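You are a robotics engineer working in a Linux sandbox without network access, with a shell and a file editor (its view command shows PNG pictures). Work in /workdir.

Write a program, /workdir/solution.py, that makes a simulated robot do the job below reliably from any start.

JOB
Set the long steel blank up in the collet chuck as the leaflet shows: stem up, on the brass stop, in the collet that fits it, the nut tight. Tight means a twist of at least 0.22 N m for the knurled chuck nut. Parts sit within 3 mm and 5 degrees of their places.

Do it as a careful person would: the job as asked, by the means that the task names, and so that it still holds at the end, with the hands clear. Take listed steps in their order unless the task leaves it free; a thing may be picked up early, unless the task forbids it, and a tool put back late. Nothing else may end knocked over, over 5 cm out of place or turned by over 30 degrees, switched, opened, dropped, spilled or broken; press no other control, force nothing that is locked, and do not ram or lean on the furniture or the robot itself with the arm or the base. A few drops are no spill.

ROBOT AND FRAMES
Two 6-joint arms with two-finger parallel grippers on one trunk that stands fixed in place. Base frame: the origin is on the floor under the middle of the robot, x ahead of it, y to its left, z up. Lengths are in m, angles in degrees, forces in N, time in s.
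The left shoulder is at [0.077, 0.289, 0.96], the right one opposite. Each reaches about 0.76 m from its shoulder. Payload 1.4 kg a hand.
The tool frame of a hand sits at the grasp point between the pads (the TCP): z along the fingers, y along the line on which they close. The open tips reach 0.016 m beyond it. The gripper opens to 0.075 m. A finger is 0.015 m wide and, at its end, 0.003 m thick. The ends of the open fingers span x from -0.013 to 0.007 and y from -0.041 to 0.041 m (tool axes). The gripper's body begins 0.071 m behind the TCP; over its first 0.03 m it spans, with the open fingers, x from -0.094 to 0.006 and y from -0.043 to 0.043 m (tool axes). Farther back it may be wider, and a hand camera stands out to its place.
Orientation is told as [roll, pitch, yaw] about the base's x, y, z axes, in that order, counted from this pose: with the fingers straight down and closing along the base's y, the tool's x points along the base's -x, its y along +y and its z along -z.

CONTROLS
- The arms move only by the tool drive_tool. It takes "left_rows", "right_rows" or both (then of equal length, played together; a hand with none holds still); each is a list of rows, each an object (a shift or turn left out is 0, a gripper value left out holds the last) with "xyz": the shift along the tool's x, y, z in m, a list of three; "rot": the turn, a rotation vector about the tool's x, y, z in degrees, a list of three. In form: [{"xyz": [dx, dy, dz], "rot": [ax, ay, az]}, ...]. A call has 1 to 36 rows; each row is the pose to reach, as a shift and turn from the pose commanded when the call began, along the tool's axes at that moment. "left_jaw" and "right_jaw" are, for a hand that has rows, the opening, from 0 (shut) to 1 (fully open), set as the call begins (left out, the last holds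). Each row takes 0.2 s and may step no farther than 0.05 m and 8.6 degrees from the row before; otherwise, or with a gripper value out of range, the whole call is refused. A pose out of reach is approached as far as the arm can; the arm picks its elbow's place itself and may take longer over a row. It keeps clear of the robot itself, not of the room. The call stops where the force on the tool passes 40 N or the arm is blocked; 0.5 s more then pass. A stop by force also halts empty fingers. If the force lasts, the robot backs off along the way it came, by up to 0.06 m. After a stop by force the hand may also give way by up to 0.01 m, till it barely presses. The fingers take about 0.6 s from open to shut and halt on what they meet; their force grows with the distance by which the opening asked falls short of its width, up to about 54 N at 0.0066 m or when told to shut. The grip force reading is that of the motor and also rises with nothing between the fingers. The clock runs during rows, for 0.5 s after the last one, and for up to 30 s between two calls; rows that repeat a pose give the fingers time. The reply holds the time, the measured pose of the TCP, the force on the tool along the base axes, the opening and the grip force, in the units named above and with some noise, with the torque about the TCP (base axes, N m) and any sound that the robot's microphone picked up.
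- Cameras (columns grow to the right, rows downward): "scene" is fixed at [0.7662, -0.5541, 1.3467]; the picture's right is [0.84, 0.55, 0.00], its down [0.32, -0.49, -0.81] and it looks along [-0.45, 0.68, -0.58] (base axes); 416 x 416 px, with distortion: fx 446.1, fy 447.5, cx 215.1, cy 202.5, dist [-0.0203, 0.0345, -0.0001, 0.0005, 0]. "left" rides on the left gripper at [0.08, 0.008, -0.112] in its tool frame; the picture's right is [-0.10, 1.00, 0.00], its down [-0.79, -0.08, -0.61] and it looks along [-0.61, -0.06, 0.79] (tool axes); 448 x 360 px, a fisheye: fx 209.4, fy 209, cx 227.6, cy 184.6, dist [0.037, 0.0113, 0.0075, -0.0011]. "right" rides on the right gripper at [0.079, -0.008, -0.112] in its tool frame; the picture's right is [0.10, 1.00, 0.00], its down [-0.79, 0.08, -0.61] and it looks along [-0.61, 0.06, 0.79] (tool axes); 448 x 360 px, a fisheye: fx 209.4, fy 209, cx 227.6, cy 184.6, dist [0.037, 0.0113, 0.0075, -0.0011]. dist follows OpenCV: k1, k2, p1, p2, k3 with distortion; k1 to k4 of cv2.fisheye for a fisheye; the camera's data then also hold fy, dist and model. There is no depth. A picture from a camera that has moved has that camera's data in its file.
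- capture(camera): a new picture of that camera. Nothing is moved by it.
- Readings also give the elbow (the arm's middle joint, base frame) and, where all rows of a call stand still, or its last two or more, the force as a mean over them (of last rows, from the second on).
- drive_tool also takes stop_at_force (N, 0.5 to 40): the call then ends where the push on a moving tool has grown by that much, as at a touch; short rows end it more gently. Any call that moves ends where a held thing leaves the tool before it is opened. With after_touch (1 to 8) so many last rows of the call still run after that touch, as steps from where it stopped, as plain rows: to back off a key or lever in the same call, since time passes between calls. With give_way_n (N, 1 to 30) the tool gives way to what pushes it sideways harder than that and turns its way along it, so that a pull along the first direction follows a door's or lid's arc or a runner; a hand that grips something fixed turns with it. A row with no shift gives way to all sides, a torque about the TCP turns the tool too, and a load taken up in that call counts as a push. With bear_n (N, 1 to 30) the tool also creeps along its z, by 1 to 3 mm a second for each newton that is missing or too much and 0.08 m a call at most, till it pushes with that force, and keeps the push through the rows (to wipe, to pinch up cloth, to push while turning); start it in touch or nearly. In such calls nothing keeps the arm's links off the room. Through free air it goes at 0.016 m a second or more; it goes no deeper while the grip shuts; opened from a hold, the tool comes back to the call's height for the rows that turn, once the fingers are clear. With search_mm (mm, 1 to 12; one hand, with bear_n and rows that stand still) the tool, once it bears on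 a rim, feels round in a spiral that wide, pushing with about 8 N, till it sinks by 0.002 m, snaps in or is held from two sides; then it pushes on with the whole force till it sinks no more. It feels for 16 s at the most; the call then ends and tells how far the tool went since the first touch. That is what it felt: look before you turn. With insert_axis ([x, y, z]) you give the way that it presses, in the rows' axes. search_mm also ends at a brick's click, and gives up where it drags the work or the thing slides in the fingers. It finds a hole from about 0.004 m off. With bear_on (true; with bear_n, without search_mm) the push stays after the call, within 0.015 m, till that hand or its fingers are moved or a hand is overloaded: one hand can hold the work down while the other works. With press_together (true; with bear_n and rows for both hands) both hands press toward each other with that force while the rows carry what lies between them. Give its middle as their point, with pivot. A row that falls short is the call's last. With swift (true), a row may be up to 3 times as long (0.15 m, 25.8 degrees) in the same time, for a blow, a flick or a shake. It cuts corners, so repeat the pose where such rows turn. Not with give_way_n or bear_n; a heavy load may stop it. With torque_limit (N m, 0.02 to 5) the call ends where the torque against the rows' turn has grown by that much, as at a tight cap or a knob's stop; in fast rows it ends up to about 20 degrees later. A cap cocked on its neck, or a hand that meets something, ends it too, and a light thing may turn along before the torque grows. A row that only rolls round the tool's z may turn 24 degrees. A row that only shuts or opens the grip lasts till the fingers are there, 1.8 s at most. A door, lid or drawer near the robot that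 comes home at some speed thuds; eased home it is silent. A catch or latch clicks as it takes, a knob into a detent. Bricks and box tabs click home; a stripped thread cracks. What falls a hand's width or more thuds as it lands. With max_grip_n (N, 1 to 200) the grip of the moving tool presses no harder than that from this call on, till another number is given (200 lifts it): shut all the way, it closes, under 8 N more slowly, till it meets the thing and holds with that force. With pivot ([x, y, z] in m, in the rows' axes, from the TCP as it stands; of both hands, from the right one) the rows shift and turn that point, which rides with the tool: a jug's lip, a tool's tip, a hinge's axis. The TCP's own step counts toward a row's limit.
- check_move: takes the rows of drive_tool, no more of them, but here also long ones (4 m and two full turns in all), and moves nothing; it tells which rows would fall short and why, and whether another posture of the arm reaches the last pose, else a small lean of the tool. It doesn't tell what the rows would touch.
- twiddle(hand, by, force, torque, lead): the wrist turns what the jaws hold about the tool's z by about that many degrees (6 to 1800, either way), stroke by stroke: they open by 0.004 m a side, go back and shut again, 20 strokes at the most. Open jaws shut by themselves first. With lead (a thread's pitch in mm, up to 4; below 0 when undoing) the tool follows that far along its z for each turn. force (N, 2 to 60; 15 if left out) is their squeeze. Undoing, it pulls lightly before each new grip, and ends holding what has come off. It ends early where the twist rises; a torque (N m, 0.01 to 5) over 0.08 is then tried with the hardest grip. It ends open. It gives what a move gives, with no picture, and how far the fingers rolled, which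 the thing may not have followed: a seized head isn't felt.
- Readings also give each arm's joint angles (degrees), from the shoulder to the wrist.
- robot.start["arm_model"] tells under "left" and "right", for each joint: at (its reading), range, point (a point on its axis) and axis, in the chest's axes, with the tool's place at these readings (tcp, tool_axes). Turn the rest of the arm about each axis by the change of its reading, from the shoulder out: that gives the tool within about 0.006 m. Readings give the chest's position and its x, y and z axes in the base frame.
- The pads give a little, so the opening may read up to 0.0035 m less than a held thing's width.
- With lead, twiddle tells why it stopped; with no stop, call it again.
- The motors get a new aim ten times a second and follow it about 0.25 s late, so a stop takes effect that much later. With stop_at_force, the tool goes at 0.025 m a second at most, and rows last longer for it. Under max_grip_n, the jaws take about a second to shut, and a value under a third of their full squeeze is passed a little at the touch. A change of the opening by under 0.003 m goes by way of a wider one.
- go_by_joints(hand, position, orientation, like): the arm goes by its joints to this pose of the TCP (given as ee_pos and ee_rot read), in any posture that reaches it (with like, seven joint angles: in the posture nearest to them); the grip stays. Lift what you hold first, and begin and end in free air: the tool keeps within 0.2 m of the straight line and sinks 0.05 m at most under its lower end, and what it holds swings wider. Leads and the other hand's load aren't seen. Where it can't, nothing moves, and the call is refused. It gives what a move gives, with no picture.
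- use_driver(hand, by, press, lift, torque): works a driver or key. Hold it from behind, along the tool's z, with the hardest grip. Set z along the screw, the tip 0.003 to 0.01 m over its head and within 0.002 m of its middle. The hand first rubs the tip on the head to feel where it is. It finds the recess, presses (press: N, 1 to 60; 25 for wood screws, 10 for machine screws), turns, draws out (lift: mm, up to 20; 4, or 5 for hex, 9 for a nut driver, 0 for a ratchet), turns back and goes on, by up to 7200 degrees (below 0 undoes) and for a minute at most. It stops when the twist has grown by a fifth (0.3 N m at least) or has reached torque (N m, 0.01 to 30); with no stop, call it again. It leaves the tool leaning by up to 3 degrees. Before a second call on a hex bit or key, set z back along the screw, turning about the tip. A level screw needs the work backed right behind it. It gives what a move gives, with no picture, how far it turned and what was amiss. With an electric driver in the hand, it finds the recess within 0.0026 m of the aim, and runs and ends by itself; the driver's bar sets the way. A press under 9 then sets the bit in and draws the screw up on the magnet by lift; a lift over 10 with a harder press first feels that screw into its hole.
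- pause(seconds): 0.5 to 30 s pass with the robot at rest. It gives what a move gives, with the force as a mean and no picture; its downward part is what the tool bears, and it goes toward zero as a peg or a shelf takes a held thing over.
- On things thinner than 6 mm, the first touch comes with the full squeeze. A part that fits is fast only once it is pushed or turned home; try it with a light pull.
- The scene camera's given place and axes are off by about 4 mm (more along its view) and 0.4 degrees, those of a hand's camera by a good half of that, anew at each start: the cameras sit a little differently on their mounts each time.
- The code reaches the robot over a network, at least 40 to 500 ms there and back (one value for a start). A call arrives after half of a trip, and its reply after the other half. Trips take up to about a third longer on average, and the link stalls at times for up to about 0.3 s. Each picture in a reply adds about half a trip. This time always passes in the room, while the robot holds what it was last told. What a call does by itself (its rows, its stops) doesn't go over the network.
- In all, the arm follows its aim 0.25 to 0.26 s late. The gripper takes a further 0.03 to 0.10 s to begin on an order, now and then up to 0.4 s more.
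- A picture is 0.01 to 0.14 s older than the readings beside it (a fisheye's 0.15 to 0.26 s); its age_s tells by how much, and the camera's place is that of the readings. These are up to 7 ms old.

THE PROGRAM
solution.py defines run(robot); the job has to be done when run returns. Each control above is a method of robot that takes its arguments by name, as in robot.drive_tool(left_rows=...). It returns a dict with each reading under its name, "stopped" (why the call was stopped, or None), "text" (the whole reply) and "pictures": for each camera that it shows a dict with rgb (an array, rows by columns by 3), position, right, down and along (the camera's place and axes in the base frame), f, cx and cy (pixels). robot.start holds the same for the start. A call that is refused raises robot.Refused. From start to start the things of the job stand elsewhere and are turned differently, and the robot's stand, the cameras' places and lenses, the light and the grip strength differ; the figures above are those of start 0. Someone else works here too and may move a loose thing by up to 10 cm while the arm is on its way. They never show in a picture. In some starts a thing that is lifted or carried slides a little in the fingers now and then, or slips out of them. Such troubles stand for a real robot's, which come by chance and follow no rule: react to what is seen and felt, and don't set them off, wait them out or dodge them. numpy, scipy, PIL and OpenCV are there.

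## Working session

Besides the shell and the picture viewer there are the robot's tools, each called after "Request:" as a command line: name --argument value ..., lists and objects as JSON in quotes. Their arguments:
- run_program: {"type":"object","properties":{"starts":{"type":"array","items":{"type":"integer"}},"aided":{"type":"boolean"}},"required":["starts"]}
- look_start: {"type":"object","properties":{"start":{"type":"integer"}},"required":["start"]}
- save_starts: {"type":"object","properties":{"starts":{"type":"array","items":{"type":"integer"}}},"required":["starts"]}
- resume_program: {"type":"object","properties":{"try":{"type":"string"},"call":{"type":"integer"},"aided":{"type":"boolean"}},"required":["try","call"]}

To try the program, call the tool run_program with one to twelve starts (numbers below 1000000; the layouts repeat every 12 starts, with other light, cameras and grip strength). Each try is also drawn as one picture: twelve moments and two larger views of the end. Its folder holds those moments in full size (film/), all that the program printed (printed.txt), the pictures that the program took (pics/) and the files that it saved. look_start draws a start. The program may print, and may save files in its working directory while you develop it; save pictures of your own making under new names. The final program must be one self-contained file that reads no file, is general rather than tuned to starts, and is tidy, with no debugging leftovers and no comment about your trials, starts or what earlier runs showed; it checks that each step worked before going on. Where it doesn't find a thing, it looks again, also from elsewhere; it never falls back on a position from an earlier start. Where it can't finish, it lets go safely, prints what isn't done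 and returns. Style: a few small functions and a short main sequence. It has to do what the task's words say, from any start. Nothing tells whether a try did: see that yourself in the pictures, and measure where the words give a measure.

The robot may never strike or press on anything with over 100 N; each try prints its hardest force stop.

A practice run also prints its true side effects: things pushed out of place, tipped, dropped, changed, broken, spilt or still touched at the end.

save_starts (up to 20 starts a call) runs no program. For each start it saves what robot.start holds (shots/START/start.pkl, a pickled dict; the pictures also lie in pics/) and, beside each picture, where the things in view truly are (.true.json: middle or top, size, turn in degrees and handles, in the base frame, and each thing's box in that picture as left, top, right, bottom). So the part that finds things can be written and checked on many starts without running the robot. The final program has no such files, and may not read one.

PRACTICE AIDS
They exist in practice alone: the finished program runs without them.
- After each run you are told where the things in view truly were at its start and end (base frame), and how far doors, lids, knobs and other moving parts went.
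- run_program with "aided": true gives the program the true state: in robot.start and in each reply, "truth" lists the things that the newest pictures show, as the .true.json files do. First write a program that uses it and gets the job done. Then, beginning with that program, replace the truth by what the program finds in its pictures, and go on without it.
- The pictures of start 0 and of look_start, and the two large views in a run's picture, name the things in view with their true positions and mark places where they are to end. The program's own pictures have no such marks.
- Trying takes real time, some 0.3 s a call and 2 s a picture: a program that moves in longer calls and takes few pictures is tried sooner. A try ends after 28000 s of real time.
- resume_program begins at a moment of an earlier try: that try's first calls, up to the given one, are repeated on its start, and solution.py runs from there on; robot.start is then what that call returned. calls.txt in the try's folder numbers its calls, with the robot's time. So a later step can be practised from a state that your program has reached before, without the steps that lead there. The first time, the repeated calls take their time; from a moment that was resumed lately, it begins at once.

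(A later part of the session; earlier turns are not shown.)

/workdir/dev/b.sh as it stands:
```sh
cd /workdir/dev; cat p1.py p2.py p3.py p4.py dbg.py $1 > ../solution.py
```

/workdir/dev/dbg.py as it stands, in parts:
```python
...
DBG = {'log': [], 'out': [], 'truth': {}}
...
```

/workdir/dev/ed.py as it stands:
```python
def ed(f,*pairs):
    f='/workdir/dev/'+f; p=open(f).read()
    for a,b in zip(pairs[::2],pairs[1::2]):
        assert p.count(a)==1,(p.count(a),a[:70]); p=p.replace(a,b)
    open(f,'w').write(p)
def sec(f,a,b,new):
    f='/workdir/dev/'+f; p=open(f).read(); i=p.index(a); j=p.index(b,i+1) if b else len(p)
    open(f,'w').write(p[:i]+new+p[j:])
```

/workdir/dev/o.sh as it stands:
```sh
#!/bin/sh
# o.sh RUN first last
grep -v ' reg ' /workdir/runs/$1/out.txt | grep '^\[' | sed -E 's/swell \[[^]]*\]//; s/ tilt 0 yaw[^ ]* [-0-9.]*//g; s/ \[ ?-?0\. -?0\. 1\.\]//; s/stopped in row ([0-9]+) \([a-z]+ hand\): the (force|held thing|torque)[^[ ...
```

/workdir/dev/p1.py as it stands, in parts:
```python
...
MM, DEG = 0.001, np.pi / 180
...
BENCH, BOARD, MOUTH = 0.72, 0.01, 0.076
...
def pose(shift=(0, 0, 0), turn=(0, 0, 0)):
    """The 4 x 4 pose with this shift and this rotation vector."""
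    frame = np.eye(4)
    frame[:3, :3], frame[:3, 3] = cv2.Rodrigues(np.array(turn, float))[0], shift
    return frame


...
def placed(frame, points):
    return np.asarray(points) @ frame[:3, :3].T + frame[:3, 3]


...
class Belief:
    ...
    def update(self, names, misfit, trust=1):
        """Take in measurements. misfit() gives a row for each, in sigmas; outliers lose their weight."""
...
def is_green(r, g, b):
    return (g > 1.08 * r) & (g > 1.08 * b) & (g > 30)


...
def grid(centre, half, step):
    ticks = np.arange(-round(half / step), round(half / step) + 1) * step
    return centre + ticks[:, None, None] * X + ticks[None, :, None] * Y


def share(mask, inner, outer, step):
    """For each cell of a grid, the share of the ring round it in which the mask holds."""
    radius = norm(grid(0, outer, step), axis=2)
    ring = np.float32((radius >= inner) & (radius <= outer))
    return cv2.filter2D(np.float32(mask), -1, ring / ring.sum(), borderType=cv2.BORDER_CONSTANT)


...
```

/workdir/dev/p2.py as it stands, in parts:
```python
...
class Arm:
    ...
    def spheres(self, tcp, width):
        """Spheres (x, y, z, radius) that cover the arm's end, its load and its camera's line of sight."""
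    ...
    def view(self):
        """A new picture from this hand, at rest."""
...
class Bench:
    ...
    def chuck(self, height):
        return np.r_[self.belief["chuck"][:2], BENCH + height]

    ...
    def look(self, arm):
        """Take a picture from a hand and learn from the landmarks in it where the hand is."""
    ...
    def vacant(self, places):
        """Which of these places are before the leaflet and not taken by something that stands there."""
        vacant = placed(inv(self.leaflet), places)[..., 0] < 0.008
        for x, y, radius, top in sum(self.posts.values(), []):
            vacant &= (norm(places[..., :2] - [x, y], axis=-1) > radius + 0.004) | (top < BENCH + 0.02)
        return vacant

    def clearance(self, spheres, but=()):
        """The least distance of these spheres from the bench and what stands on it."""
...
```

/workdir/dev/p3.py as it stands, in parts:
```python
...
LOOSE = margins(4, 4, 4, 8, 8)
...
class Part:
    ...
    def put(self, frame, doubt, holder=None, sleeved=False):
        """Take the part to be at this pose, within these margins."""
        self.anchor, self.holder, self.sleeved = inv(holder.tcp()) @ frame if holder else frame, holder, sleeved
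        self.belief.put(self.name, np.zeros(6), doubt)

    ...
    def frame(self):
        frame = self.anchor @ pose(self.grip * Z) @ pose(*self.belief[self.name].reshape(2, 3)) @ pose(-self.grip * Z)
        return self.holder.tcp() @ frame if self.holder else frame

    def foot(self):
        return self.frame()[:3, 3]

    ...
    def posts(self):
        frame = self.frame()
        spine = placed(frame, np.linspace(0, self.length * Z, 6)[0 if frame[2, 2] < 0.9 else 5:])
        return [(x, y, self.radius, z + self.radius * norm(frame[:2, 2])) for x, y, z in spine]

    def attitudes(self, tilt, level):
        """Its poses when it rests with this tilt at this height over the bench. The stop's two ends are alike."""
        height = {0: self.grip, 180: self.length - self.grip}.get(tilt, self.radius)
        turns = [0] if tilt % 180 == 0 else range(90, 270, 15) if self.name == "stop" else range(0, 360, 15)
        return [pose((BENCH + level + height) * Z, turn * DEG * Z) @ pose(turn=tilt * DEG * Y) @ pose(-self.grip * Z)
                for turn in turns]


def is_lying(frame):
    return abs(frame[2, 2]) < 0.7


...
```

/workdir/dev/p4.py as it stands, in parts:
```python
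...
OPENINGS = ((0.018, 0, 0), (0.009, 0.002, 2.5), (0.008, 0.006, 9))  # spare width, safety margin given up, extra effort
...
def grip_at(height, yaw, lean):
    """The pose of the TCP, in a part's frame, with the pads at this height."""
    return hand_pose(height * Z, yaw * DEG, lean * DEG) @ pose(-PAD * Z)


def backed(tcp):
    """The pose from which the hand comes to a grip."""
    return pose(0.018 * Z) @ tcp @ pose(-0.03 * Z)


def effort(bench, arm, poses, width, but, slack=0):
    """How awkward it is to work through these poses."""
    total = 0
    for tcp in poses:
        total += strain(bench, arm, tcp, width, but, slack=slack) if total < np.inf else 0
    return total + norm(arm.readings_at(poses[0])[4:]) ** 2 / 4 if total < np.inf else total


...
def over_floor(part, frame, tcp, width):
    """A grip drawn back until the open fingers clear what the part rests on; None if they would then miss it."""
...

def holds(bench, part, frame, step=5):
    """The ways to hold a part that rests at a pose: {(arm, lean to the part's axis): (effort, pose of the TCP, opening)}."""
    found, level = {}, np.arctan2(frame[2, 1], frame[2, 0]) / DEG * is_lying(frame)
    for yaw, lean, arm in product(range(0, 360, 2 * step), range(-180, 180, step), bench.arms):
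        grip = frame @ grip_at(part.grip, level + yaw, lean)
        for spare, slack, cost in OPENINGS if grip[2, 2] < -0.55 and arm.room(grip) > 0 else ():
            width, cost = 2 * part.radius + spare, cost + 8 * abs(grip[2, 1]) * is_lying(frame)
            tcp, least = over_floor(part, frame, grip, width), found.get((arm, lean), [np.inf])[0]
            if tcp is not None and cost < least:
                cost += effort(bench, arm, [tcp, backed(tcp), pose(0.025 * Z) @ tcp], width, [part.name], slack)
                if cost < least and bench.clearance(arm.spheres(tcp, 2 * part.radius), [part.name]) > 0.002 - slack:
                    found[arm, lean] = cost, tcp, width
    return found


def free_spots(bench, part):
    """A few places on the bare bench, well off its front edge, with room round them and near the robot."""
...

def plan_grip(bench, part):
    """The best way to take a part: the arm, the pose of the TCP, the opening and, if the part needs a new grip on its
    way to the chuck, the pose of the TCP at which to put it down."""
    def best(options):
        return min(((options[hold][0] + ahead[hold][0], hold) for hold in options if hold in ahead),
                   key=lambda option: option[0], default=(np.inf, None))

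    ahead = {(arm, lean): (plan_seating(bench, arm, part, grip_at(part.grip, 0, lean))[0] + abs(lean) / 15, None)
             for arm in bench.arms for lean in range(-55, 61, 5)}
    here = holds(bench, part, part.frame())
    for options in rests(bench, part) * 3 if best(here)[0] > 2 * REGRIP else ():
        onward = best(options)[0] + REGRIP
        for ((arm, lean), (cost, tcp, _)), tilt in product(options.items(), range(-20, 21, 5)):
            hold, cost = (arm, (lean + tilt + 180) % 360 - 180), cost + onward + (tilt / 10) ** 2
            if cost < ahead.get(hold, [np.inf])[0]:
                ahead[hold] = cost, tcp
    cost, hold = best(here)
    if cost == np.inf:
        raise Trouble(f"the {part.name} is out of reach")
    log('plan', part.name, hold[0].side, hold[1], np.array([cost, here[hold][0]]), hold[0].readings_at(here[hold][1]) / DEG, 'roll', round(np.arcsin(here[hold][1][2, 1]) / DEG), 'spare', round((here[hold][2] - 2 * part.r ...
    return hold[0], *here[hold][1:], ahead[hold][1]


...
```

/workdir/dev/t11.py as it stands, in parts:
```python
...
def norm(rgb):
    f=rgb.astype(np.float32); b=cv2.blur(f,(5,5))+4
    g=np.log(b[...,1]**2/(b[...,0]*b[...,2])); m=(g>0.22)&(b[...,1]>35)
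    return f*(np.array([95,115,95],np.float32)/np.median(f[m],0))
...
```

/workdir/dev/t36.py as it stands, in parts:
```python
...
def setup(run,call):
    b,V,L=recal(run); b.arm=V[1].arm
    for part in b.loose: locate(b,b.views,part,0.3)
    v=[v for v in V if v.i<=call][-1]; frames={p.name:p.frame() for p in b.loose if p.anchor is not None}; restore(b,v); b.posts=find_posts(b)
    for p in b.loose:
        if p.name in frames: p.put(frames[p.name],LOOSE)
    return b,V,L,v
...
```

View /workdir/runs/029_start52/film.png

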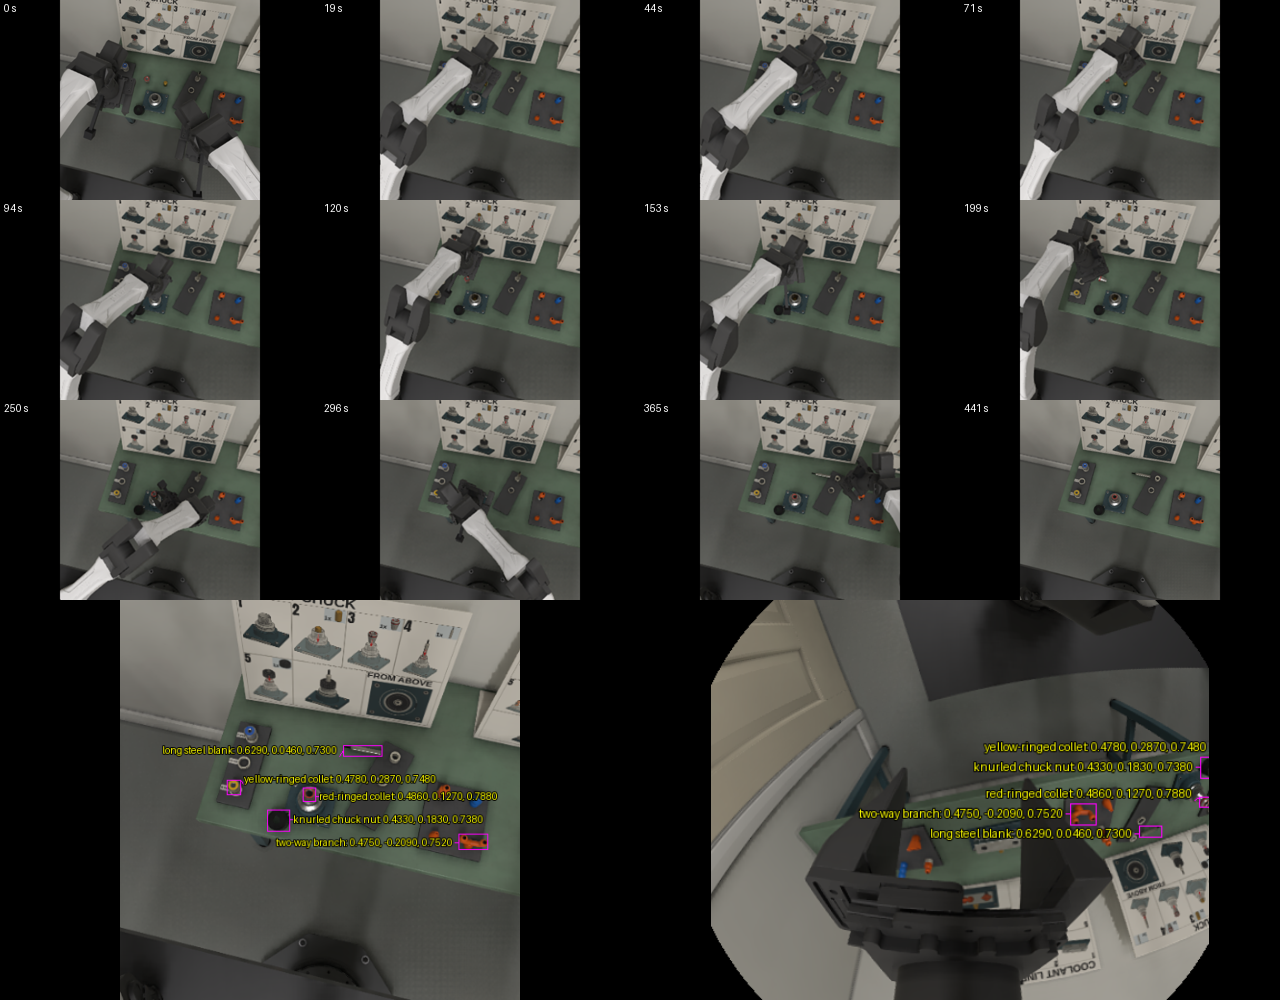

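```bash
cd /workdir/dev; cat t36.py | head -30; cat > t51.py <<'E'
import glob,re,os
for d in sorted(glob.glob('/workdir/runs/0[23]*/out.txt')):
    T=open(d).read().split('\n')
    if any('DROP' in l for l in T): continue
    pr=open(os.path.dirname(d)+'/printed.txt').read(); out=[]
    for k,l in enumerate(T):
        if 'LOST' in l and 'slipped' in l:
            n=l.split()[3]; m=[x for x in T[k:] if f'] locate {n}' in x][:1] or ['']
            out.append(re.sub(r' yaw.*','',m[0][m[0].rfind(n+':'):]).replace('. ',' '))
    if out: print(d.split('/')[3],out,'OK' if 'bore' in pr or 'Stopped' not in pr else pr[pr.index('Stopped'):][:50])
E
python3 t51.py
```

```text
# why out of reach: t36.py RUN:call:part
from off import *
def setup(run,call):
    b,V,L=recal(run); b.arm=V[1].arm
    for part in b.loose: locate(b,b.views,part,0.3)
    v=[v for v in V if v.i<=call][-1]; frames={p.name:p.frame() for p in b.loose if p.anchor is not None}; restore(b,v); b.posts=find_posts(b)
    for p in b.loose:
        if p.name in frames: p.put(frames[p.name],LOOSE)
    return b,V,L,v
if __name__=='__main__':
  for a in sys.argv[1:]:
    run,call,name=a.split(':'); b,V,L,v=setup(run,int(call))
    part=[p for p in b.loose if p.name==name][0]; b.loose=b.loose[b.loose.index(part):]
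    part.put([f for f in v.r['fits'] if f[0]==name][-1][1],LOOSE); frame=part.frame(); print(a,frame[:3,2:].T,'leaflet dist',placed(inv(b.leaflet),placed(frame,part.grip*Z)))
    level=np.arctan2(frame[2,1],frame[2,0])/DEG
    for yaw,lean in product((level,level+180),range(-180,180,15)):
        tcp=frame@grip_at(part.grip,yaw,lean)
        if tcp[2,2]<-0.5:
            for arm in b.arms:
                if arm.room(tcp)>-5*DEG:
                    g={}
                    for k in list(b.posts)+[p.name for p in b.loose[1:]]:
                        g[k]=round(1000*b.clearance(arm.spheres(tcp,2*part.radius+SPARE),[n for n in list(b.posts)+list(TN) if n!=k]))
                    print(arm.side,lean,(arm.readings_at(tcp)/DEG).round(0),round(arm.room(tcp)/DEG),round(arm.room(backed(tcp))/DEG),g)
    print({(a.side,l):round(c[0],1) for (a,l),c in holds(b,part,frame).items()}, free_spots(b,part))
020_start1 [']'] OK
020_start10 [']'] OK
020_start7 [']'] OK
027_start31 ['nut:[496 183 733.] tilt 0'] OK
027_start33 ['stop:[441 36 734.] tilt 122', 'collet:[398 137 731.] tilt 81', 'collet:[396 136 731.] tilt 82', 'collet:[437 86 731.] tilt 81'] Stopped, since the arm was stopped on its way: sto
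027_start35 ['collet:[563 156 738.] tilt 0'] OK
028_start37 ['collet:[510 130 731.] tilt 81'] OK
028_start44 ['collet:[658 24 731.] tilt 81'] OK
029_start48 ['collet:[456 125 738.] tilt 0'] OK
029_start52 ['collet:[571 205 731.] tilt 81', 'collet:[570 204 731.] tilt 81', 'blank:[629 46 730.] tilt 100'] Stopped, since the blank is out of reach. Not done
```

```bash
cd /workdir/dev; cat > t52.py <<'E'
# feasibility of fallen parts near where they stood: t52.py part n RUN...
from t36 import *
import time
name,n=sys.argv[1],int(sys.argv[2])
for run in sys.argv[3:]:
    pk=f'/tmp/b_{run}.pkl'
    b,V,L,v=setup(run,34); rng=np.random.default_rng(int(run.split('start')[1])%12); res=[]; t=time.time()
    part=[p for p in b.loose if p.name==name][0]; k=b.loose.index(part)
    for p in b.loose[:k]: b.posts['nose'].append((*b.chuck(0)[:2],p.radius,BENCH+p.seat+p.length))
    b.loose=b.loose[k:]; home=part.foot()*[1,1,0]; cache={}; R=S.rests
    S.rests=lambda b,p: cache.setdefault(0,None) or cache.update({0:R(b,p)}) or cache[0]
    while len(res)<n:
        at=home+rng.uniform(0,.3)*(b.chuck(0)*[1,1,0]-home)+np.r_[rng.normal(0,.035,2),0]; tilt=82 if name=='collet' else 90
        A=part.attitudes(tilt,0); a=A[rng.integers(len(A))]
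        if not b.vacant((at+(BENCH+.01)*Z)[None])[0] or norm((at-b.chuck(0))[:2])<.07: continue
        part.put(pose(at)@a,LOOSE); S.DBG['out']=['']
        try: plan_grip(b,part); l=S.DBG['out'][-1]; res.append(('V' if 'VIA' in l else '')+str(round(float(l.split('[')[2].split()[0]))))
        except Trouble: res.append('X' if not holds(b,part,part.frame()) else 'x')
    print(run,name,(home*1000).round()[:2],'spots',len(free_spots(b,part)),' '.join(res),round(time.time()-t),flush=True); S.rests=R
E
(OMP_NUM_THREADS=1 python3 t52.py blank 14 029_start48 029_start49 029_start50 029_start51 029_start52 029_start53 > /tmp/a.txt 2>&1 &
OMP_NUM_THREADS=1 python3 t52.py blank 14 029_start54 029_start55 028_start44 028_start45 028_start46 028_start47 > /tmp/b.txt 2>&1; wait); cat /tmp/a.txt /tmp/b.txt
```

```text
029_start48 blank [590. -15.] spots 0 x x 9 8 x 4 x X x 4 x X x X 27
029_start49 blank [620. -42.] spots 2 V18 V13 V13 V14 4 4 X V20 17 4 15 V12 5 V15 24
029_start50 blank [630.  -6.] spots 2 9 V16 X 15 V10 4 V10 X 4 V10 4 V14 4 10 26
029_start51 blank [593. -24.] spots 0 8 6 6 16 5 5 x x 8 4 7 x 5 x 27
029_start52 blank [629. -29.] spots 1 x x X X x x 6 5 4 20 x 8 x x 21
029_start53 blank [575. -27.] spots 2 4 8 V21 4 14 12 8 8 X X V25 V21 5 6 27
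029_start54 blank [562. 368.] spots 2 9 4 4 X V22 V11 X 9 V10 V9 V10 V11 V14 V15 23
029_start55 blank [602.  -9.] spots 3 V12 V12 V12 8 V16 V11 4 V10 V22 X 6 V14 V11 18 28
028_start44 blank [560. -28.] spots 3 15 16 V10 V16 4 4 V10 V16 4 V20 4 V12 11 5 29
028_start45 blank [595.  42.] spots 3 14 5 10 16 X 8 V10 X 4 X V13 V13 8 X 32
028_start46 blank [569.  56.] spots 2 V11 V11 V13 8 V10 8 V10 4 V12 5 V10 6 4 4 26
028_start47 blank [647. -75.] spots 1 X x X 16 8 5 x X 9 X 4 x X X 21
```

```bash
cd /workdir/dev; python3 - <<'E'
from ed import *
sec('p4.py','def holds(','def plan_grip(','''def holds(bench, part, frame, step=5, skews=(0,)):
    """The ways to hold a part that rests at a pose: {(arm, lean to the part's axis): (effort, pose of the TCP, opening)}.
    Fingers that come down askew, and wider open, turn the part into line as they close."""
    found, level = {}, np.arctan2(frame[2, 1], frame[2, 0]) / DEG * is_lying(frame)
    centre = pose(placed(frame, part.grip * Z))
    for skew, yaw, lean, arm in product(skews, range(0, 360, 2 * step), range(-180, 180, step), bench.arms):
        lined_up = centre @ pose(turn=skew * DEG * Z) @ inv(centre) @ frame
        grip = lined_up @ grip_at(part.grip, level + yaw, lean)
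        for spare, slack, cost in OPENINGS if grip[2, 2] < -0.55 and arm.room(grip) > 0 else ():
            width = 2 * part.radius + spare + 0.5 * MM * abs(skew)
            cost += 8 * abs(grip[2, 1]) * is_lying(frame) + abs(skew) / 5
            tcp, least = over_floor(part, lined_up, grip, width), found.get((arm, lean), [np.inf])[0]
            if tcp is not None and cost < least:
                cost += effort(bench, arm, [tcp, backed(tcp), pose(0.025 * Z) @ tcp], width, [part.name], slack)
                if cost < least and bench.clearance(arm.spheres(tcp, 2 * part.radius), [part.name]) > 0.002 - slack:
                    found[arm, lean] = cost, tcp, width
    return found


def is_bare(bench, places):
    """Under which of these places most views show the bare bench."""
    colours = [view.colours(places * [1, 1, 0] + BENCH * Z) for view in bench.views]
    return sum(is_green(*colour) - 0.5 * np.isfinite(colour[0]) for colour in colours) > 0


def free_spots(bench, part):
    """A few places on the bare bench, well off its front edge, with room round them and near the robot."""
    def awkwardness(place):
        room = bench.clearance(np.r_[place + 0.05 * Z, 0][None], [part.name])
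        return 0.3 * min(norm(place - arm.shoulder) for arm in bench.arms) - min(room, 0.06)

    places, spots = grid(bench.chuck(0), 0.25, 0.01), []
    bare, shifts = share(is_bare(bench, places), 0, 0.033, 0.01) > 0.97, places - bench.chuck(0)
    for place in sorted(places[bare & (shifts @ bench.leaflet[:3, 0] > -0.03) & (norm(shifts, axis=2) < 0.19)], key=awkwardness):
        if all(norm(place - other) > 0.045 for other in spots):
            spots.append(place)
    return spots[:5]


def rests(bench, part):
    """For each pose in which a part could be put down, the ways to hold it there."""
    attitudes = [attitude for tilt in {look[0] for look in part.looks} for attitude in part.attitudes(tilt, 0)[::2]]
    frames = [pose(place * [1, 1, 0]) @ attitude for place in free_spots(bench, part) for attitude in attitudes]
    return [holds(bench, part, frame, 15) for frame in frames if is_bare(bench, frame[None, :3, 3])[0]]


''')
ed('p4.py','''    here = holds(bench, part, part.frame())
''','''    skews = (0, 20, -20, 40, -40) if part.name == "blank" and is_lying(part.frame()) else (0,)
    here = holds(bench, part, part.frame(), skews=skews)
''')
E
sh b.sh; sed -i "s/holds(b,part,part.frame())/holds(b,part,part.frame(),5,(0,20,-20,40,-40) if name=='blank' else (0,))/" t52.py
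(OMP_NUM_THREADS=1 python3 t52.py blank 14 029_start48 029_start49 029_start50 029_start51 029_start52 029_start53 > /tmp/a.txt 2>&1 &
OMP_NUM_THREADS=1 python3 t52.py blank 14 029_start54 029_start55 028_start44 028_start45 028_start46 028_start47 > /tmp/b.txt 2>&1; wait); cat /tmp/a.txt /tmp/b.txt
```

```text
029_start48 blank [590. -15.] spots 5 V12 V11 9 8 V11 4 10 X V21 4 V12 X 8 X 52
029_start49 blank [620. -42.] spots 5 V16 V11 V11 9 4 4 12 V15 17 4 9 V10 5 8 42
029_start50 blank [630.  -6.] spots 5 9 V11 13 12 V10 4 V10 22 4 V10 4 V14 4 10 45
029_start51 blank [593. -24.] spots 5 8 6 6 16 5 5 V15 V13 8 4 7 V10 5 V12 48
029_start52 blank [629. -29.] spots 5 V14 V22 X V21 V14 V17 6 5 4 V12 V24 8 V21 V33 38
029_start53 blank [575. -27.] spots 5 4 8 V11 4 14 11 8 8 V28 X V22 V10 5 6 48
029_start54 blank [562. 368.] spots 5 9 4 4 X V22 V11 V24 8 V10 V9 9 V11 11 V15 47
029_start55 blank [602.  -9.] spots 5 V12 9 V12 8 V16 9 4 V10 V21 X 6 V14 V10 12 48
028_start44 blank [560. -28.] spots 5 15 16 V10 V12 4 4 V10 V12 4 12 4 V12 11 5 50
028_start45 blank [595.  42.] spots 5 14 5 10 16 X 8 V10 X 4 X V11 V10 8 17 53
028_start46 blank [569.  56.] spots 5 9 V10 11 8 V10 8 10 4 V10 5 V10 6 4 4 47
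028_start47 blank [647. -75.] spots 5 25 V12 V21 13 8 5 V13 X 9 X 4 V21 X 13 43
```

```bash
cd /workdir/dev; cat inj.py; (OMP_NUM_THREADS=1 python3 t52.py collet 8 029_start48 029_start49 029_start50 029_start51 029_start52 029_start53 029_start54 029_start55 028_start44 028_start45 028_start46 028_start47 > /tmp/a.txt 2>&1 &
OMP_NUM_THREADS=1 python3 t52.py stop 8 029_start48 029_start49 029_start50 029_start51 029_start52 029_start53 029_start54 029_start55 028_start44 028_start45 028_start46 028_start47 > /tmp/b.txt 2>&1; wait); cat /tmp/a.txt /tmp/b.txt
```

```text
# ---- drops put in for practice
_travel, _seat = travel, seat
def travel(bench, arm, goal, width=None):
    if arm.held and arm.held.name in DBG['drop']:
        DBG['drop'].remove(arm.held.name); way = route(bench, arm, goal, 0); k = min(DBG['rng'].integers(1, 12), len(way) - 1)
        arm.drive(way[:k]); part, arm.held = arm.held, None
        arm.drive(way[k:k + 2], 2 * part.radius + 0.006); log('DROP', part.name, part.foot() * 1000); arm.held = part
        arm.drive([arm.tcp()], 0)
    _travel(bench, arm, goal, width)
def seat(bench, part):
    if 'drop' not in DBG or part.name == 'stop':
        DBG['rng'] = np.random.default_rng(int(bench.robot.start['pictures']['left']['rgb'].sum())); DBG['drop'] = list(DROPS); DBG['failed'] = 0
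    try: _seat(bench, part)
    except Trouble as e:
        print('FAIL', e); log('FAIL', e)
        if bench.arm.held: put_down(bench)
        DBG['failed'] = 1
_is_seated = is_seated
def is_seated(bench, part):
    near = norm((part.foot() - bench.chuck(part.drop))) < 0.008
    return _is_seated(bench, part) or DBG['failed'] and near
def tighten(bench, nut): pass
DROPS = ('stop', 'collet', 'blank', 'nut')
029_start48 collet [467. 112.] spots 5 V10 V10 8 V10 4 V9 6 11 24
029_start49 collet [519.  18.] spots 5 5 V9 6 3 6 9 V11 5 23
029_start50 collet [507. -12.] spots 5 8 V9 4 4 10 V10 6 7 24
029_start51 collet [407. 141.] spots 5 V24 9 5 9 3 V9 8 3 26
029_start52 collet [575. 180.] spots 5 V10 V13 V11 4 5 6 5 V12 15
029_start53 collet [406. 107.] spots 5 7 5 V10 7 4 V13 4 V18 26
029_start54 collet [414. 235.] spots 5 11 6 5 4 7 6 4 5 22
029_start55 collet [423. 207.] spots 5 8 V28 4 9 13 V9 16 6 27
028_start44 collet [634.  15.] spots 5 14 19 V17 V18 5 8 V10 V11 26
028_start45 collet [402. 132.] spots 5 8 V15 9 V17 4 V10 V11 4 28
028_start46 collet [484. 206.] spots 5 4 V10 V9 5 V10 3 V9 12 25
028_start47 collet [552. 165.] spots 5 6 V10 V10 4 5 5 V10 9 19
029_start48 stop [ 592. -106.] spots 5 X 12 6 4 6 12 6 5 20
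029_start49 stop [479. 148.] spots 5 6 4 V10 4 V9 V9 4 7 19
029_start50 stop [403. -92.] spots 5 4 8 4 4 6 5 11 4 21
029_start51 stop [695. -45.] spots 5 X X X 19 16 V22 X X 19
029_start52 stop [578. 101.] spots 5 7 9 4 11 7 6 5 12 13
029_start53 stop [447. -61.] spots 5 7 15 7 5 4 5 V10 6 20
029_start54 stop [409. 441.] spots 5 8 5 4 6 8 4 8 9 13
029_start55 stop [375. -68.] spots 5 5 4 4 4 4 4 8 4 18
028_start44 stop [337.  64.] spots 5 V11 5 5 8 7 V10 V11 V10 23
028_start45 stop [501.  50.] spots 5 7 V11 7 8 8 21 5 4 21
028_start46 stop [436. 168.] spots 5 9 V10 V9 4 6 4 V10 V11 21
028_start47 stop [477. 144.] spots 5 10 V10 4 6 4 4 7 V17 18
```

```bash
cd /workdir/dev; sed -e "s/^DROPS = .*/DROPS = ('blank',)/" -e "s/    try: _seat(bench, part)/    if part.name == 'nut': return\n    try: _seat(bench, part)/" inj.py > inj2.py; sh b.sh inj2.py
```

```text
(no output)
```

Request:
run_program --starts '[52,56,57,58,59,60,61,62,63,66]' --aided true

```text
start 52: the program ran to its end; ended at 909 s after 507 calls; force stops 0; side effects: none; picture: runs/030_start52/film.png
truly, at the start (base frame, m): depth stop middle [0.571, 0.103, 0.735], turned 8.0 degrees; red-ringed collet middle [0.568, 0.183, 0.738], turned 120.0 degrees; long steel blank middle [0.624, -0.027, 0.772], turned -106.0 degrees; knurled chuck nut middle [0.433, 0.183, 0.738], turned 116.0 degrees; yellow-ringed collet middle [0.478, 0.287, 0.748], turned -90.0 degrees; collet board middle [0.54, 0.287, 0.729], turned -90.0 degrees; round nozzle middle [0.475, -0.137, 0.746], turned -90.0 degrees; blue-ringed collet middle [0.602, 0.287, 0.748], turned -90.0 degrees; two-way branch middle [0.475, -0.209, 0.752], turned -90.0 degrees; hose board middle [0.52, -0.173, 0.73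], turned -90.0 degrees; coolant valve fitting middle [0.56, -0.137, 0.759], turned -90.0 degrees; chuck parts board middle [0.561, -0.009, 0.732], turned -106.0 degrees; short hose piece middle [0.565, -0.209, 0.751], turned -90.0 degrees; collet chuck leaflet middle [0.764, 0.122, 0.867], turned -87.0 degrees
truly, at the end (base frame, m): red-ringed collet middle [0.486, 0.127, 0.788], turned 112.0 degrees; long steel blank middle [0.566, 0.219, 0.726], turned 60.0 degrees; knurled chuck nut middle [0.433, 0.182, 0.738], turned 116.0 degrees; yellow-ringed collet middle [0.478, 0.287, 0.748], turned -90.0 degrees; two-way branch middle [0.475, -0.209, 0.752], turned -90.0 degrees
the blank slipped out of the fingers
the blank is not where it was
the blank is not where it was
the blank is not where it was
the blank is not where it was
FAIL the blank could not be brought to the chuck

start 56: the program ran to its end; ended at 366 s after 205 calls; force stops 0; side effects: none; picture: runs/030_start56/film.png
truly, at the start (base frame, m): depth stop middle [0.338, 0.073, 0.735], turned 33.0 degrees; red-ringed collet middle [0.634, 0.027, 0.738], turned -115.0 degrees; long steel blank middle [0.563, -0.018, 0.772], turned -48.0 degrees; knurled chuck nut middle [0.506, 0.132, 0.733], turned 42.0 degrees; yellow-ringed collet middle [0.277, 0.117, 0.748], turned -45.0 degrees; blue-ringed collet middle [0.364, 0.204, 0.748], turned -45.0 degrees; collet board middle [0.32, 0.16, 0.729], turned -45.0 degrees; chuck parts board middle [0.514, -0.062, 0.732], turned -48.0 degrees; collet chuck leaflet middle [0.601, 0.215, 0.867], turned -45.0 degrees; round nozzle middle [0.574, -0.185, 0.746], turned -45.0 degrees; coolant valve fitting middle [0.634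, -0.125, 0.759], turned -45.0 degrees; two-way branch middle [0.625, -0.236, 0.752], turned -45.0 degrees; hose board middle [0.631, -0.179, 0.73], turned -45.0 degrees; short hose piece middle [0.689, -0.173, 0.751], turned -45.0 degrees
truly, at the end (base frame, m): red-ringed collet middle [0.396, 0.009, 0.788], turned -126.0 degrees; long steel blank middle [0.396, 0.009, 0.812], turned -36.0 degrees; knurled chuck nut middle [0.506, 0.132, 0.733], turned 42.0 degrees; blue-ringed collet middle [0.364, 0.204, 0.748], turned -45.0 degrees; collet board middle [0.32, 0.16, 0.729], turned -45.0 degrees; yellow-ringed collet middle [0.277, 0.117, 0.748], turned -45.0 degrees
the blank slipped out of the fingers

start 57: the program ran to its end; ended at 645 s after 333 calls; force stops 0; side effects: none; picture: runs/030_start57/film.png
truly, at the start (base frame, m): depth stop middle [0.494, 0.047, 0.735], turned -75.0 degrees; red-ringed collet middle [0.395, 0.13, 0.738], turned 58.0 degrees; long steel blank middle [0.587, 0.038, 0.772], turned -43.0 degrees; knurled chuck nut middle [0.685, -0.032, 0.733], turned 93.0 degrees; blue-ringed collet middle [0.364, 0.204, 0.748], turned -45.0 degrees; yellow-ringed collet middle [0.277, 0.117, 0.748], turned -45.0 degrees; collet board middle [0.32, 0.16, 0.729], turned -45.0 degrees; collet chuck leaflet middle [0.598, 0.213, 0.867], turned -44.0 degrees; chuck parts board middle [0.542, -0.01, 0.732], turned -43.0 degrees; round nozzle middle [0.574, -0.185, 0.746], turned -45.0 degrees; coolant valve fitting middle [0.634, -0.125, 0.759], turned -45.0 degrees
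truly, at the end (base frame, m): red-ringed collet middle [0.395, 0.009, 0.788], turned 8.0 degrees; long steel blank middle [0.589, -0.121, 0.726], turned 134.0 degrees; knurled chuck nut middle [0.685, -0.032, 0.733], turned 93.0 degrees; blue-ringed collet middle [0.364, 0.204, 0.748], turned -45.0 degrees; collet board middle [0.32, 0.16, 0.729], turned -45.0 degrees; yellow-ringed collet middle [0.277, 0.117, 0.748], turned -45.0 degrees
the blank slipped out of the fingers
the fingers did not get the blank
the fingers did not get the blank
the fingers did not get the blank
the fingers did not get the blank
FAIL the blank is out of reach

start 58: the program ran to its end; ended at 360 s after 164 calls; force stops 0; side effects: none; picture: runs/030_start58/film.png
truly, at the start (base frame, m): depth stop middle [0.43, 0.167, 0.735], turned -132.0 degrees; red-ringed collet middle [0.479, 0.205, 0.738], turned -130.0 degrees; long steel blank middle [0.563, 0.055, 0.772], turned -25.0 degrees; knurled chuck nut middle [0.679, -0.024, 0.733], turned -113.0 degrees; blue-ringed collet middle [0.364, 0.204, 0.748], turned -45.0 degrees; yellow-ringed collet middle [0.277, 0.117, 0.748], turned -45.0 degrees; collet board middle [0.32, 0.16, 0.729], turned -45.0 degrees; collet chuck leaflet middle [0.601, 0.215, 0.867], turned -45.0 degrees; chuck parts board middle [0.535, -0.004, 0.732], turned -25.0 degrees; round nozzle middle [0.574, -0.185, 0.746], turned -45.0 degrees; coolant valve fitting middle [0.634, -0.125, 0.759], turned -45.0 degrees; two-way branch middle [0.625, -0.236, 0.752], turned -45.0 degrees; hose board middle [0.631, -0.179, 0.73], turned -45.0 degrees; short hose piece middle [0.689, -0.173, 0.751], turned -45.0 degrees
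truly, at the end (base frame, m): red-ringed collet middle [0.395, 0.01, 0.788], turned -130.0 degrees; long steel blank middle [0.396, 0.01, 0.812], turned -124.0 degrees; knurled chuck nut middle [0.679, -0.024, 0.733], turned -113.0 degrees; blue-ringed collet middle [0.364, 0.204, 0.748], turned -45.0 degrees; yellow-ringed collet middle [0.277, 0.117, 0.748], turned -45.0 degrees; collet board middle [0.32, 0.16, 0.729], turned -45.0 degrees
the blank slipped out of the fingers

start 59: the program ran to its end; ended at 987 s after 467 calls; force stops 0; side effects: none; picture: runs/030_start59/film.png
truly, at the start (base frame, m): depth stop middle [0.487, 0.136, 0.735], turned -63.0 degrees; red-ringed collet middle [0.561, 0.156, 0.738], turned -172.0 degrees; long steel blank middle [0.654, -0.087, 0.772], turned -84.0 degrees; knurled chuck nut middle [0.604, 0.038, 0.733], turned -17.0 degrees; round nozzle middle [0.475, -0.187, 0.746], turned -90.0 degrees; yellow-ringed collet middle [0.478, 0.237, 0.748], turned -90.0 degrees; two-way branch middle [0.475, -0.259, 0.752], turned -90.0 degrees; coolant valve fitting middle [0.56, -0.187, 0.759], turned -90.0 degrees; hose board middle [0.52, -0.223, 0.73], turned -90.0 degrees; collet board middle [0.54, 0.237, 0.729], turned -90.0 degrees; short hose piece middle [0.565, -0.259, 0.751], turned -90.0 degrees; chuck parts board middle [0.588, -0.094, 0.732], turned -84.0 degrees; blue-ringed collet middle [0.602, 0.237, 0.748], turned -90.0 degrees
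truly, at the end (base frame, m): red-ringed collet middle [0.486, 0.077, 0.788], turned -180.0 degrees; long steel blank middle [0.659, -0.037, 0.732], turned 56.0 degrees; knurled chuck nut middle [0.604, 0.038, 0.733], turned -17.0 degrees; two-way branch middle [0.475, -0.259, 0.752], turned -90.0 degrees; yellow-ringed collet middle [0.478, 0.237, 0.748], turned -90.0 degrees; round nozzle middle [0.475, -0.187, 0.746], turned -90.0 degrees
the blank slipped out of the fingers
the blank is not where it was
the blank is not where it was
the blank is not where it was
the blank is not where it was
the blank is not where it was
the blank is not where it was
the blank is not where it was
the blank is not where it was
FAIL the blank could not be brought to the chuck

start 60: the program ran to its end; ended at 926 s after 398 calls; force stops 0; side effects: none; picture: runs/030_start60/film.png
truly, at the start (base frame, m): depth stop middle [0.583, -0.093, 0.735], turned 144.0 degrees; red-ringed collet middle [0.455, 0.123, 0.738], turned -141.0 degrees; long steel blank middle [0.579, -0.004, 0.772], turned -38.0 degrees; knurled chuck nut middle [0.489, 0.046, 0.733], turned 11.0 degrees; blue-ringed collet middle [0.364, 0.204, 0.748], turned -45.0 degrees; yellow-ringed collet middle [0.277, 0.117, 0.748], turned -45.0 degrees; collet board middle [0.32, 0.16, 0.729], turned -45.0 degrees; collet chuck leaflet middle [0.606, 0.169, 0.867], turned -42.0 degrees; chuck parts board middle [0.538, -0.055, 0.732], turned -38.0 degrees; round nozzle middle [0.574, -0.185, 0.746], turned -45.0 degrees; coolant valve fitting middle [0.634, -0.125, 0.759], turned -45.0 degrees; two-way branch middle [0.625, -0.236, 0.752], turned -45.0 degrees; hose board middle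 [0.631, -0.179, 0.73], turned -45.0 degrees; short hose piece middle [0.689, -0.173, 0.751], turned -45.0 degrees
truly, at the end (base frame, m): red-ringed collet middle [0.395, 0.009, 0.788], turned -161.0 degrees; long steel blank middle [0.448, -0.018, 0.726], turned -45.0 degrees; knurled chuck nut middle [0.489, 0.046, 0.733], turned 11.0 degrees; blue-ringed collet middle [0.364, 0.204, 0.748], turned -45.0 degrees; yellow-ringed collet middle [0.277, 0.117, 0.748], turned -45.0 degrees; collet board middle [0.32, 0.16, 0.729], turned -45.0 degrees
the stop is not where it was
the blank slipped out of the fingers
the fingers did not get the blank
the fingers did not get the blank
the fingers did not get the blank
the fingers did not get the blank
the fingers did not get the blank
the fingers did not get the blank
the fingers did not get the blank
the fingers did not get the blank
FAIL the blank could not be brought to the chuck

start 61: the program ran to its end; ended at 535 s after 310 calls; force stops 0; side effects: none; picture: runs/030_start61/film.png
truly, at the start (base frame, m): depth stop middle [0.46, 0.155, 0.735], turned 83.0 degrees; red-ringed collet middle [0.499, 0.024, 0.738], turned 103.0 degrees; long steel blank middle [0.602, -0.036, 0.772], turned -47.0 degrees; knurled chuck nut middle [0.577, 0.071, 0.733], turned -178.0 degrees; yellow-ringed collet middle [0.277, 0.117, 0.748], turned -45.0 degrees; blue-ringed collet middle [0.364, 0.204, 0.748], turned -45.0 degrees; collet board middle [0.32, 0.16, 0.729], turned -45.0 degrees; collet chuck leaflet middle [0.601, 0.215, 0.867], turned -45.0 degrees; chuck parts board middle [0.554, -0.081, 0.732], turned -47.0 degrees; round nozzle middle [0.574, -0.185, 0.746], turned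 -45.0 degrees; coolant valve fitting middle [0.634, -0.125, 0.759], turned -45.0 degrees; two-way branch middle [0.625, -0.236, 0.752], turned -45.0 degrees; hose board middle [0.631, -0.179, 0.73], turned -45.0 degrees; short hose piece middle [0.689, -0.173, 0.751], turned -45.0 degrees
truly, at the end (base frame, m): red-ringed collet middle [0.395, 0.009, 0.788], turned -3.0 degrees; long steel blank middle [0.395, 0.009, 0.812], turned -36.0 degrees; knurled chuck nut middle [0.577, 0.071, 0.733], turned -178.0 degrees; blue-ringed collet middle [0.364, 0.204, 0.748], turned -45.0 degrees; yellow-ringed collet middle [0.277, 0.117, 0.748], turned -45.0 degrees; collet board middle [0.32, 0.16, 0.729], turned -45.0 degrees
the collet slipped out of the fingers
the collet slipped out of the fingers
the fingers did not get the collet
the blank slipped out of the fingers

start 62: the program ran to its end; ended at 342 s after 202 calls; force stops 0; side effects: none; picture: runs/030_start62/film.png
truly, at the start (base frame, m): depth stop middle [0.395, -0.088, 0.735], turned -100.0 degrees; red-ringed collet middle [0.499, -0.007, 0.738], turned -52.0 degrees; long steel blank middle [0.622, 0.001, 0.772], turned -41.0 degrees; knurled chuck nut middle [0.488, 0.143, 0.733], turned -172.0 degrees; yellow-ringed collet middle [0.277, 0.117, 0.748], turned -45.0 degrees; blue-ringed collet middle [0.364, 0.204, 0.748], turned -45.0 degrees; collet board middle [0.32, 0.16, 0.729], turned -45.0 degrees; collet chuck leaflet middle [0.606, 0.218, 0.867], turned -46.0 degrees; round nozzle middle [0.574, -0.185, 0.746], turned -45.0 degrees; chuck parts board middle [0.578, -0.049, 0.732], turned -41.0 degrees; coolant valve fitting middle [0.634, -0.125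, 0.759], turned -45.0 degrees; two-way branch middle [0.625, -0.236, 0.752], turned -45.0 degrees; hose board middle [0.631, -0.179, 0.73], turned -45.0 degrees
truly, at the end (base frame, m): red-ringed collet middle [0.395, 0.009, 0.788], turned -47.0 degrees; long steel blank middle [0.395, 0.009, 0.812], turned -51.0 degrees; knurled chuck nut middle [0.488, 0.143, 0.733], turned -172.0 degrees; blue-ringed collet middle [0.364, 0.204, 0.748], turned -45.0 degrees; yellow-ringed collet middle [0.277, 0.117, 0.748], turned -45.0 degrees; collet board middle [0.32, 0.16, 0.729], turned -45.0 degrees
the blank slipped out of the fingers

start 63: the program ran to its end; ended at 389 s after 214 calls; force stops 0; side effects: none; picture: runs/030_start63/film.png
truly, at the start (base frame, m): depth stop middle [0.69, -0.039, 0.735], turned 109.0 degrees; red-ringed collet middle [0.408, 0.145, 0.738], turned -157.0 degrees; long steel blank middle [0.593, -0.019, 0.772], turned -45.0 degrees; knurled chuck nut middle [0.503, 0.086, 0.733], turned 49.0 degrees; yellow-ringed collet middle [0.276, 0.117, 0.748], turned -45.0 degrees; blue-ringed collet middle [0.364, 0.204, 0.748], turned -45.0 degrees; collet board middle [0.32, 0.161, 0.729], turned -45.0 degrees; collet chuck leaflet middle [0.608, 0.178, 0.867], turned -47.0 degrees; chuck parts board middle [0.547, -0.066, 0.732], turned -45.0 degrees
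truly, at the end (base frame, m): red-ringed collet middle [0.395, 0.009, 0.788], turned -176.0 degrees; long steel blank middle [0.395, 0.01, 0.812], turned -153.0 degrees; knurled chuck nut middle [0.503, 0.086, 0.733], turned 49.0 degrees; blue-ringed collet middle [0.364, 0.204, 0.748], turned -45.0 degrees; collet board middle [0.32, 0.161, 0.729], turned -45.0 degrees; yellow-ringed collet middle [0.276, 0.117, 0.748], turned -45.0 degrees
the blank slipped out of the fingers

start 66: the program ran to its end; ended at 333 s after 179 calls; force stops 0; side effects: none; picture: runs/030_start66/film.png
truly, at the start (base frame, m): depth stop middle [0.423, 0.444, 0.735], turned 109.0 degrees; red-ringed collet middle [0.427, 0.238, 0.738], turned -17.0 degrees; long steel blank middle [0.573, 0.371, 0.772], turned -38.0 degrees; knurled chuck nut middle [0.266, 0.356, 0.733], turned -51.0 degrees; yellow-ringed collet middle [0.241, 0.435, 0.748], turned -45.0 degrees; collet board middle [0.285, 0.479, 0.729], turned -45.0 degrees; blue-ringed collet middle [0.329, 0.522, 0.748], turned -45.0 degrees; round nozzle middle [0.539, 0.133, 0.746], turned -45.0 degrees; chuck parts board middle [0.533, 0.318, 0.732], turned -38.0 degrees; collet chuck leaflet middle [0.565, 0.533, 0.867], turned -45.0 degrees; two-way branch middle [0.59, 0.082, 0.752], turned -45.0 degrees; hose board middle [0.596, 0.139, 0.73], turned -45.0 degrees; coolant valve fitting middle [0.599, 0.193, 0.759], turned -45.0 degrees
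truly, at the end (base frame, m): red-ringed collet middle [0.36, 0.328, 0.788], turned -8.0 degrees; long steel blank middle [0.36, 0.328, 0.812], turned -69.0 degrees; knurled chuck nut middle [0.266, 0.356, 0.733], turned -51.0 degrees; yellow-ringed collet middle [0.241, 0.435, 0.748], turned -45.0 degrees; collet board middle [0.285, 0.479, 0.729], turned -45.0 degrees; blue-ringed collet middle [0.329, 0.522, 0.748], turned -45.0 degrees; collet chuck leaflet middle [0.565, 0.533, 0.867], turned -45.0 degrees; chuck parts board middle [0.533, 0.318, 0.732], turned -38.0 degrees
the blank slipped out of the fingers
```

```bash
cd /workdir/dev; for s in 52 57 59 60; do echo "== $s"; sh o.sh 030_start$s | awk '/DROP/{p=1} p' | grep 'locate blank\|plan\|LOST\|width\|STOP\|insert\|SLID' | sed -E 's/array//; s/(plan [a-z]+ [a-z]+ [-0-9]+ \[[^]]*\]) \[[^]]*\]/\1/; s/ yaw.*//; s/blank//g; s/LOST the/L/' | cut -c1-110 | head -22; done
```

```text
== 52
[142] L  slipped out of the fingers
[170] locate  0.25 [489.5 126.3 892.5] [-0.01 -0.01 1. ] :[632. 66. 726.] tilt 90
[183] locate  0.79 [637.6 64.1 725.1] [ 0.94 0.32 -0.07] :[632. 66. 726.] tilt 90
[183] plan  left 140 [17.84 1.14] roll 0 spare 18 ('VIA', ([[ 0.86, -0.5 , -0.09], [ 0.52, 0.24, 0.73]]))
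[199] width 10.7
[220] locate  0.65 [545.8 221.6 728. ] [ 0.85 -0.51 -0.08] :[542. 225. 726.] tilt 90
[220] plan  left 105 [10.95 0.07] roll 0 spare 18 ('VIA', ([[0. , 1. , 0. ], [0.56, 0.17, 0.73]]))
[248] width 10.8
[269] locate  0.82 [578.1 194.9 726.7] [-0. 1. -0.03] :[574. 198. 726.] tilt 90
[269] plan  left -50 [5.03 1.07] roll 0 spare 18 
[311] width 10.7
[323] SLID
[336] ! drive_tool STOP(9 force) 
[336] insert True [-0.74 -7.47 89.14] [0.3 0.6 1.2]
[339] SLID
[343] ! drive_tool STOP(11 force) 
[343] insert True [-0.83 -5.57 83.41] [ 0.1 0.3 -0.4]
[352] SLID
[359] insert False [ 1.48 0.43 61.45] [1.6 1.1 1.6]
[369] insert False [ 2.43 3.91 57.52] [0. 1.4 0.9]
[394] locate  0.58 [474.5 187. 733.4] [-0.61 -0.77 0.18] :[471. 190. 733.] tilt 80
[394] plan  left -75 [17.71 8.55] roll 10 spare 9 ('VIA', ([[-0.87, 0.5 , 0. ], [ 0.6 , 0.19, 0.73]]))
== 57
[118] L  slipped out of the fingers
[130] locate  0.31 [533.1 16.8 902.6] [-0.01 0. 1. ] :[ 588. -116. 726.] tilt 90
[144] locate  0.21 [533.1 16.8 902.6] [-0.01 0. 1. ] :[ 588. -116. 726.] tilt 90
[156] locate  0.68 [ 588.9 -109.3 734.1] [ 0.79 0.61 -0.02] :[ 588. -116. 726.] tilt 90
[156] plan  right 130 [17.86 7.38] roll -10 spare 9 ('VIA', ([[0.5 , 0.86, 0.09], [0.32, 0.02, 0.73]]))
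[196] width 0.0
[197] L fingers did not get the 
[209] locate  0.51 [ 593.7 -117.8 729. ] [ 0.74 0.67 -0.03] :[ 590. -119. 726.] tilt 90
[209] plan  right 120 [29.2 19.22] roll 0 spare 28 ('VIA', ([[0.5 , 0.87, 0. ], [0.31, 0.02, 0.73]]))
[222] ! drive_tool STOP(4 force) 
[225] ! drive_tool STOP(6 force) 
[225] width 40.0
[226] L fingers did not get the 
[237] locate  0.69 [ 593.9 -118.5 727. ] [ 0.72 0.7 -0.04] :[ 590. -119. 726.] tilt 90
[237] plan  right 120 [29.82 19.83] roll 0 spare 28 ('VIA', ([[0.5 , 0.87, 0. ], [0.31, 0.02, 0.73]]))
[271] width 39.699999999999996
[272] L fingers did not get the 
[283] locate  0.73 [ 594.5 -118.2 727.2] [ 0.72 0.69 -0.05] :[ 590. -119. 726.] tilt 90
[283] plan  right 130 [28.82 18.25] roll -10 spare 18 ('VIA', ([[0.5 , 0.86, 0.09], [0.31, 0.02, 0.73]]))
[315] width 29.7
[316] L fingers did not get the 
[328] locate  0.69 [ 593.9 -120.2 725.9] [ 0.72 0.69 -0.04] :[ 589. -121. 726.] tilt 90
== 59
[151] L  slipped out of the fingers
[163] locate  0.5 [621.2 -51. 892.7] [0.01 0. 1. ] :[660. -35. 732.] tilt 104
[177] locate  0.49 [654.7 -26.1 727. ] [-0.55 0.84 -0.03] :[660. -35. 732.] tilt 104
[177] plan  left -45 [9.53 5.93] roll 10 spare 9 
[188] L  is not where it was
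[201] locate  0.56 [651.5 -32.2 727.9] [-0.12 0.96 -0.25] :[660. -35. 732.] tilt 104
[201] plan  right -140 [40.87 20.27] roll 10 spare 18 ('VIA', ([[ 0.47, -0.81, -0.34], [ 0.42, -0.04, 0.75]]))
[213] plan  left -55 [23. 18.71] roll 0 spare 28 
[228] L  is not where it was
[241] locate  0.14 [650. -26.6 730.8] [-0.15 0.96 -0.22] :[660. -35. 732.] tilt 104
[253] locate  0.48 [650. -26.6 730.8] [-0.15 0.96 -0.22] :[660. -35. 732.] tilt 104
[265] locate  0.61 [648. -27.4 733.4] [-0.11 0.96 -0.26] :[660. -35. 732.] tilt 104
[265] plan  left -60 [19.16 10.68] roll 0 spare 38 ('VIA', ([[0.13, 0.22, 0.97], [0.44, 0.16, 0.72]]))
[277] L  is not where it was
[290] locate  0.15 [648.3 -26.9 731.7] [-0.12 0.96 -0.24] :[659. -36. 732.] tilt 104
[302] locate  0.45 [648.3 -26.9 731.7] [-0.12 0.96 -0.24] :[659. -36. 732.] tilt 104
[316] locate  0.45 [656.8 -24.9 725.3] [-0.47 0.88 -0.02] :[659. -36. 732.] tilt 104
[316] plan  left -45 [11.13 7.53] roll 10 spare 9 
[326] plan  left -45 [18.99 15.39] roll 0 spare 29 
[332] L  is not where it was
[345] locate  0.6 [655.5 -26.7 725.5] [-0.34 0.94 -0.04] :[659. -36. 732.] tilt 104
[345] plan  left -40 [16.62 13.35] roll 10 spare 8 
== 60
[167] L  slipped out of the fingers
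[179] locate  0.44 [563.8 -13.1 897.4] [0.01 0. 1. ] :[448. -18. 726.] tilt 90
[191] locate  0.74 [453.3 -25.5 726. ] [-0.73 -0.69 -0.01] :[448. -18. 726.] tilt 90
[191] plan  right -45 [8.81 5.27] roll 0 spare 9 
[202] ! drive_tool STOP(3 force) 
[205] ! drive_tool STOP(4 force) 
[205] width 21.0
[206] L fingers did not get the 
[218] locate  0.8 [453.2 -26. 726.8] [-0.73 -0.69 -0.01] :[448. -18. 726.] tilt 90
[218] plan  right -45 [8.56 5.03] roll 0 spare 9 
[229] ! drive_tool STOP(3 force) 
[232] ! drive_tool STOP(3 force) 
[232] width 21.0
[233] L fingers did not get the 
[245] locate  0.82 [453. -26.2 726.9] [-0.72 -0.69 -0. ] :[448. -18. 726.] tilt 90
[245] plan  right -45 [8.48 4.95] roll 0 spare 9 
[256] ! drive_tool STOP(3 force) 
[259] ! drive_tool STOP(3 force) 
[259] width 21.1
[260] L fingers did not get the 
[272] locate  0.83 [453.2 -26.1 726.9] [-0.72 -0.69 -0. ] :[448. -18. 726.] tilt 90
[272] plan  right -45 [8.5 4.97] roll 0 spare 9 
```

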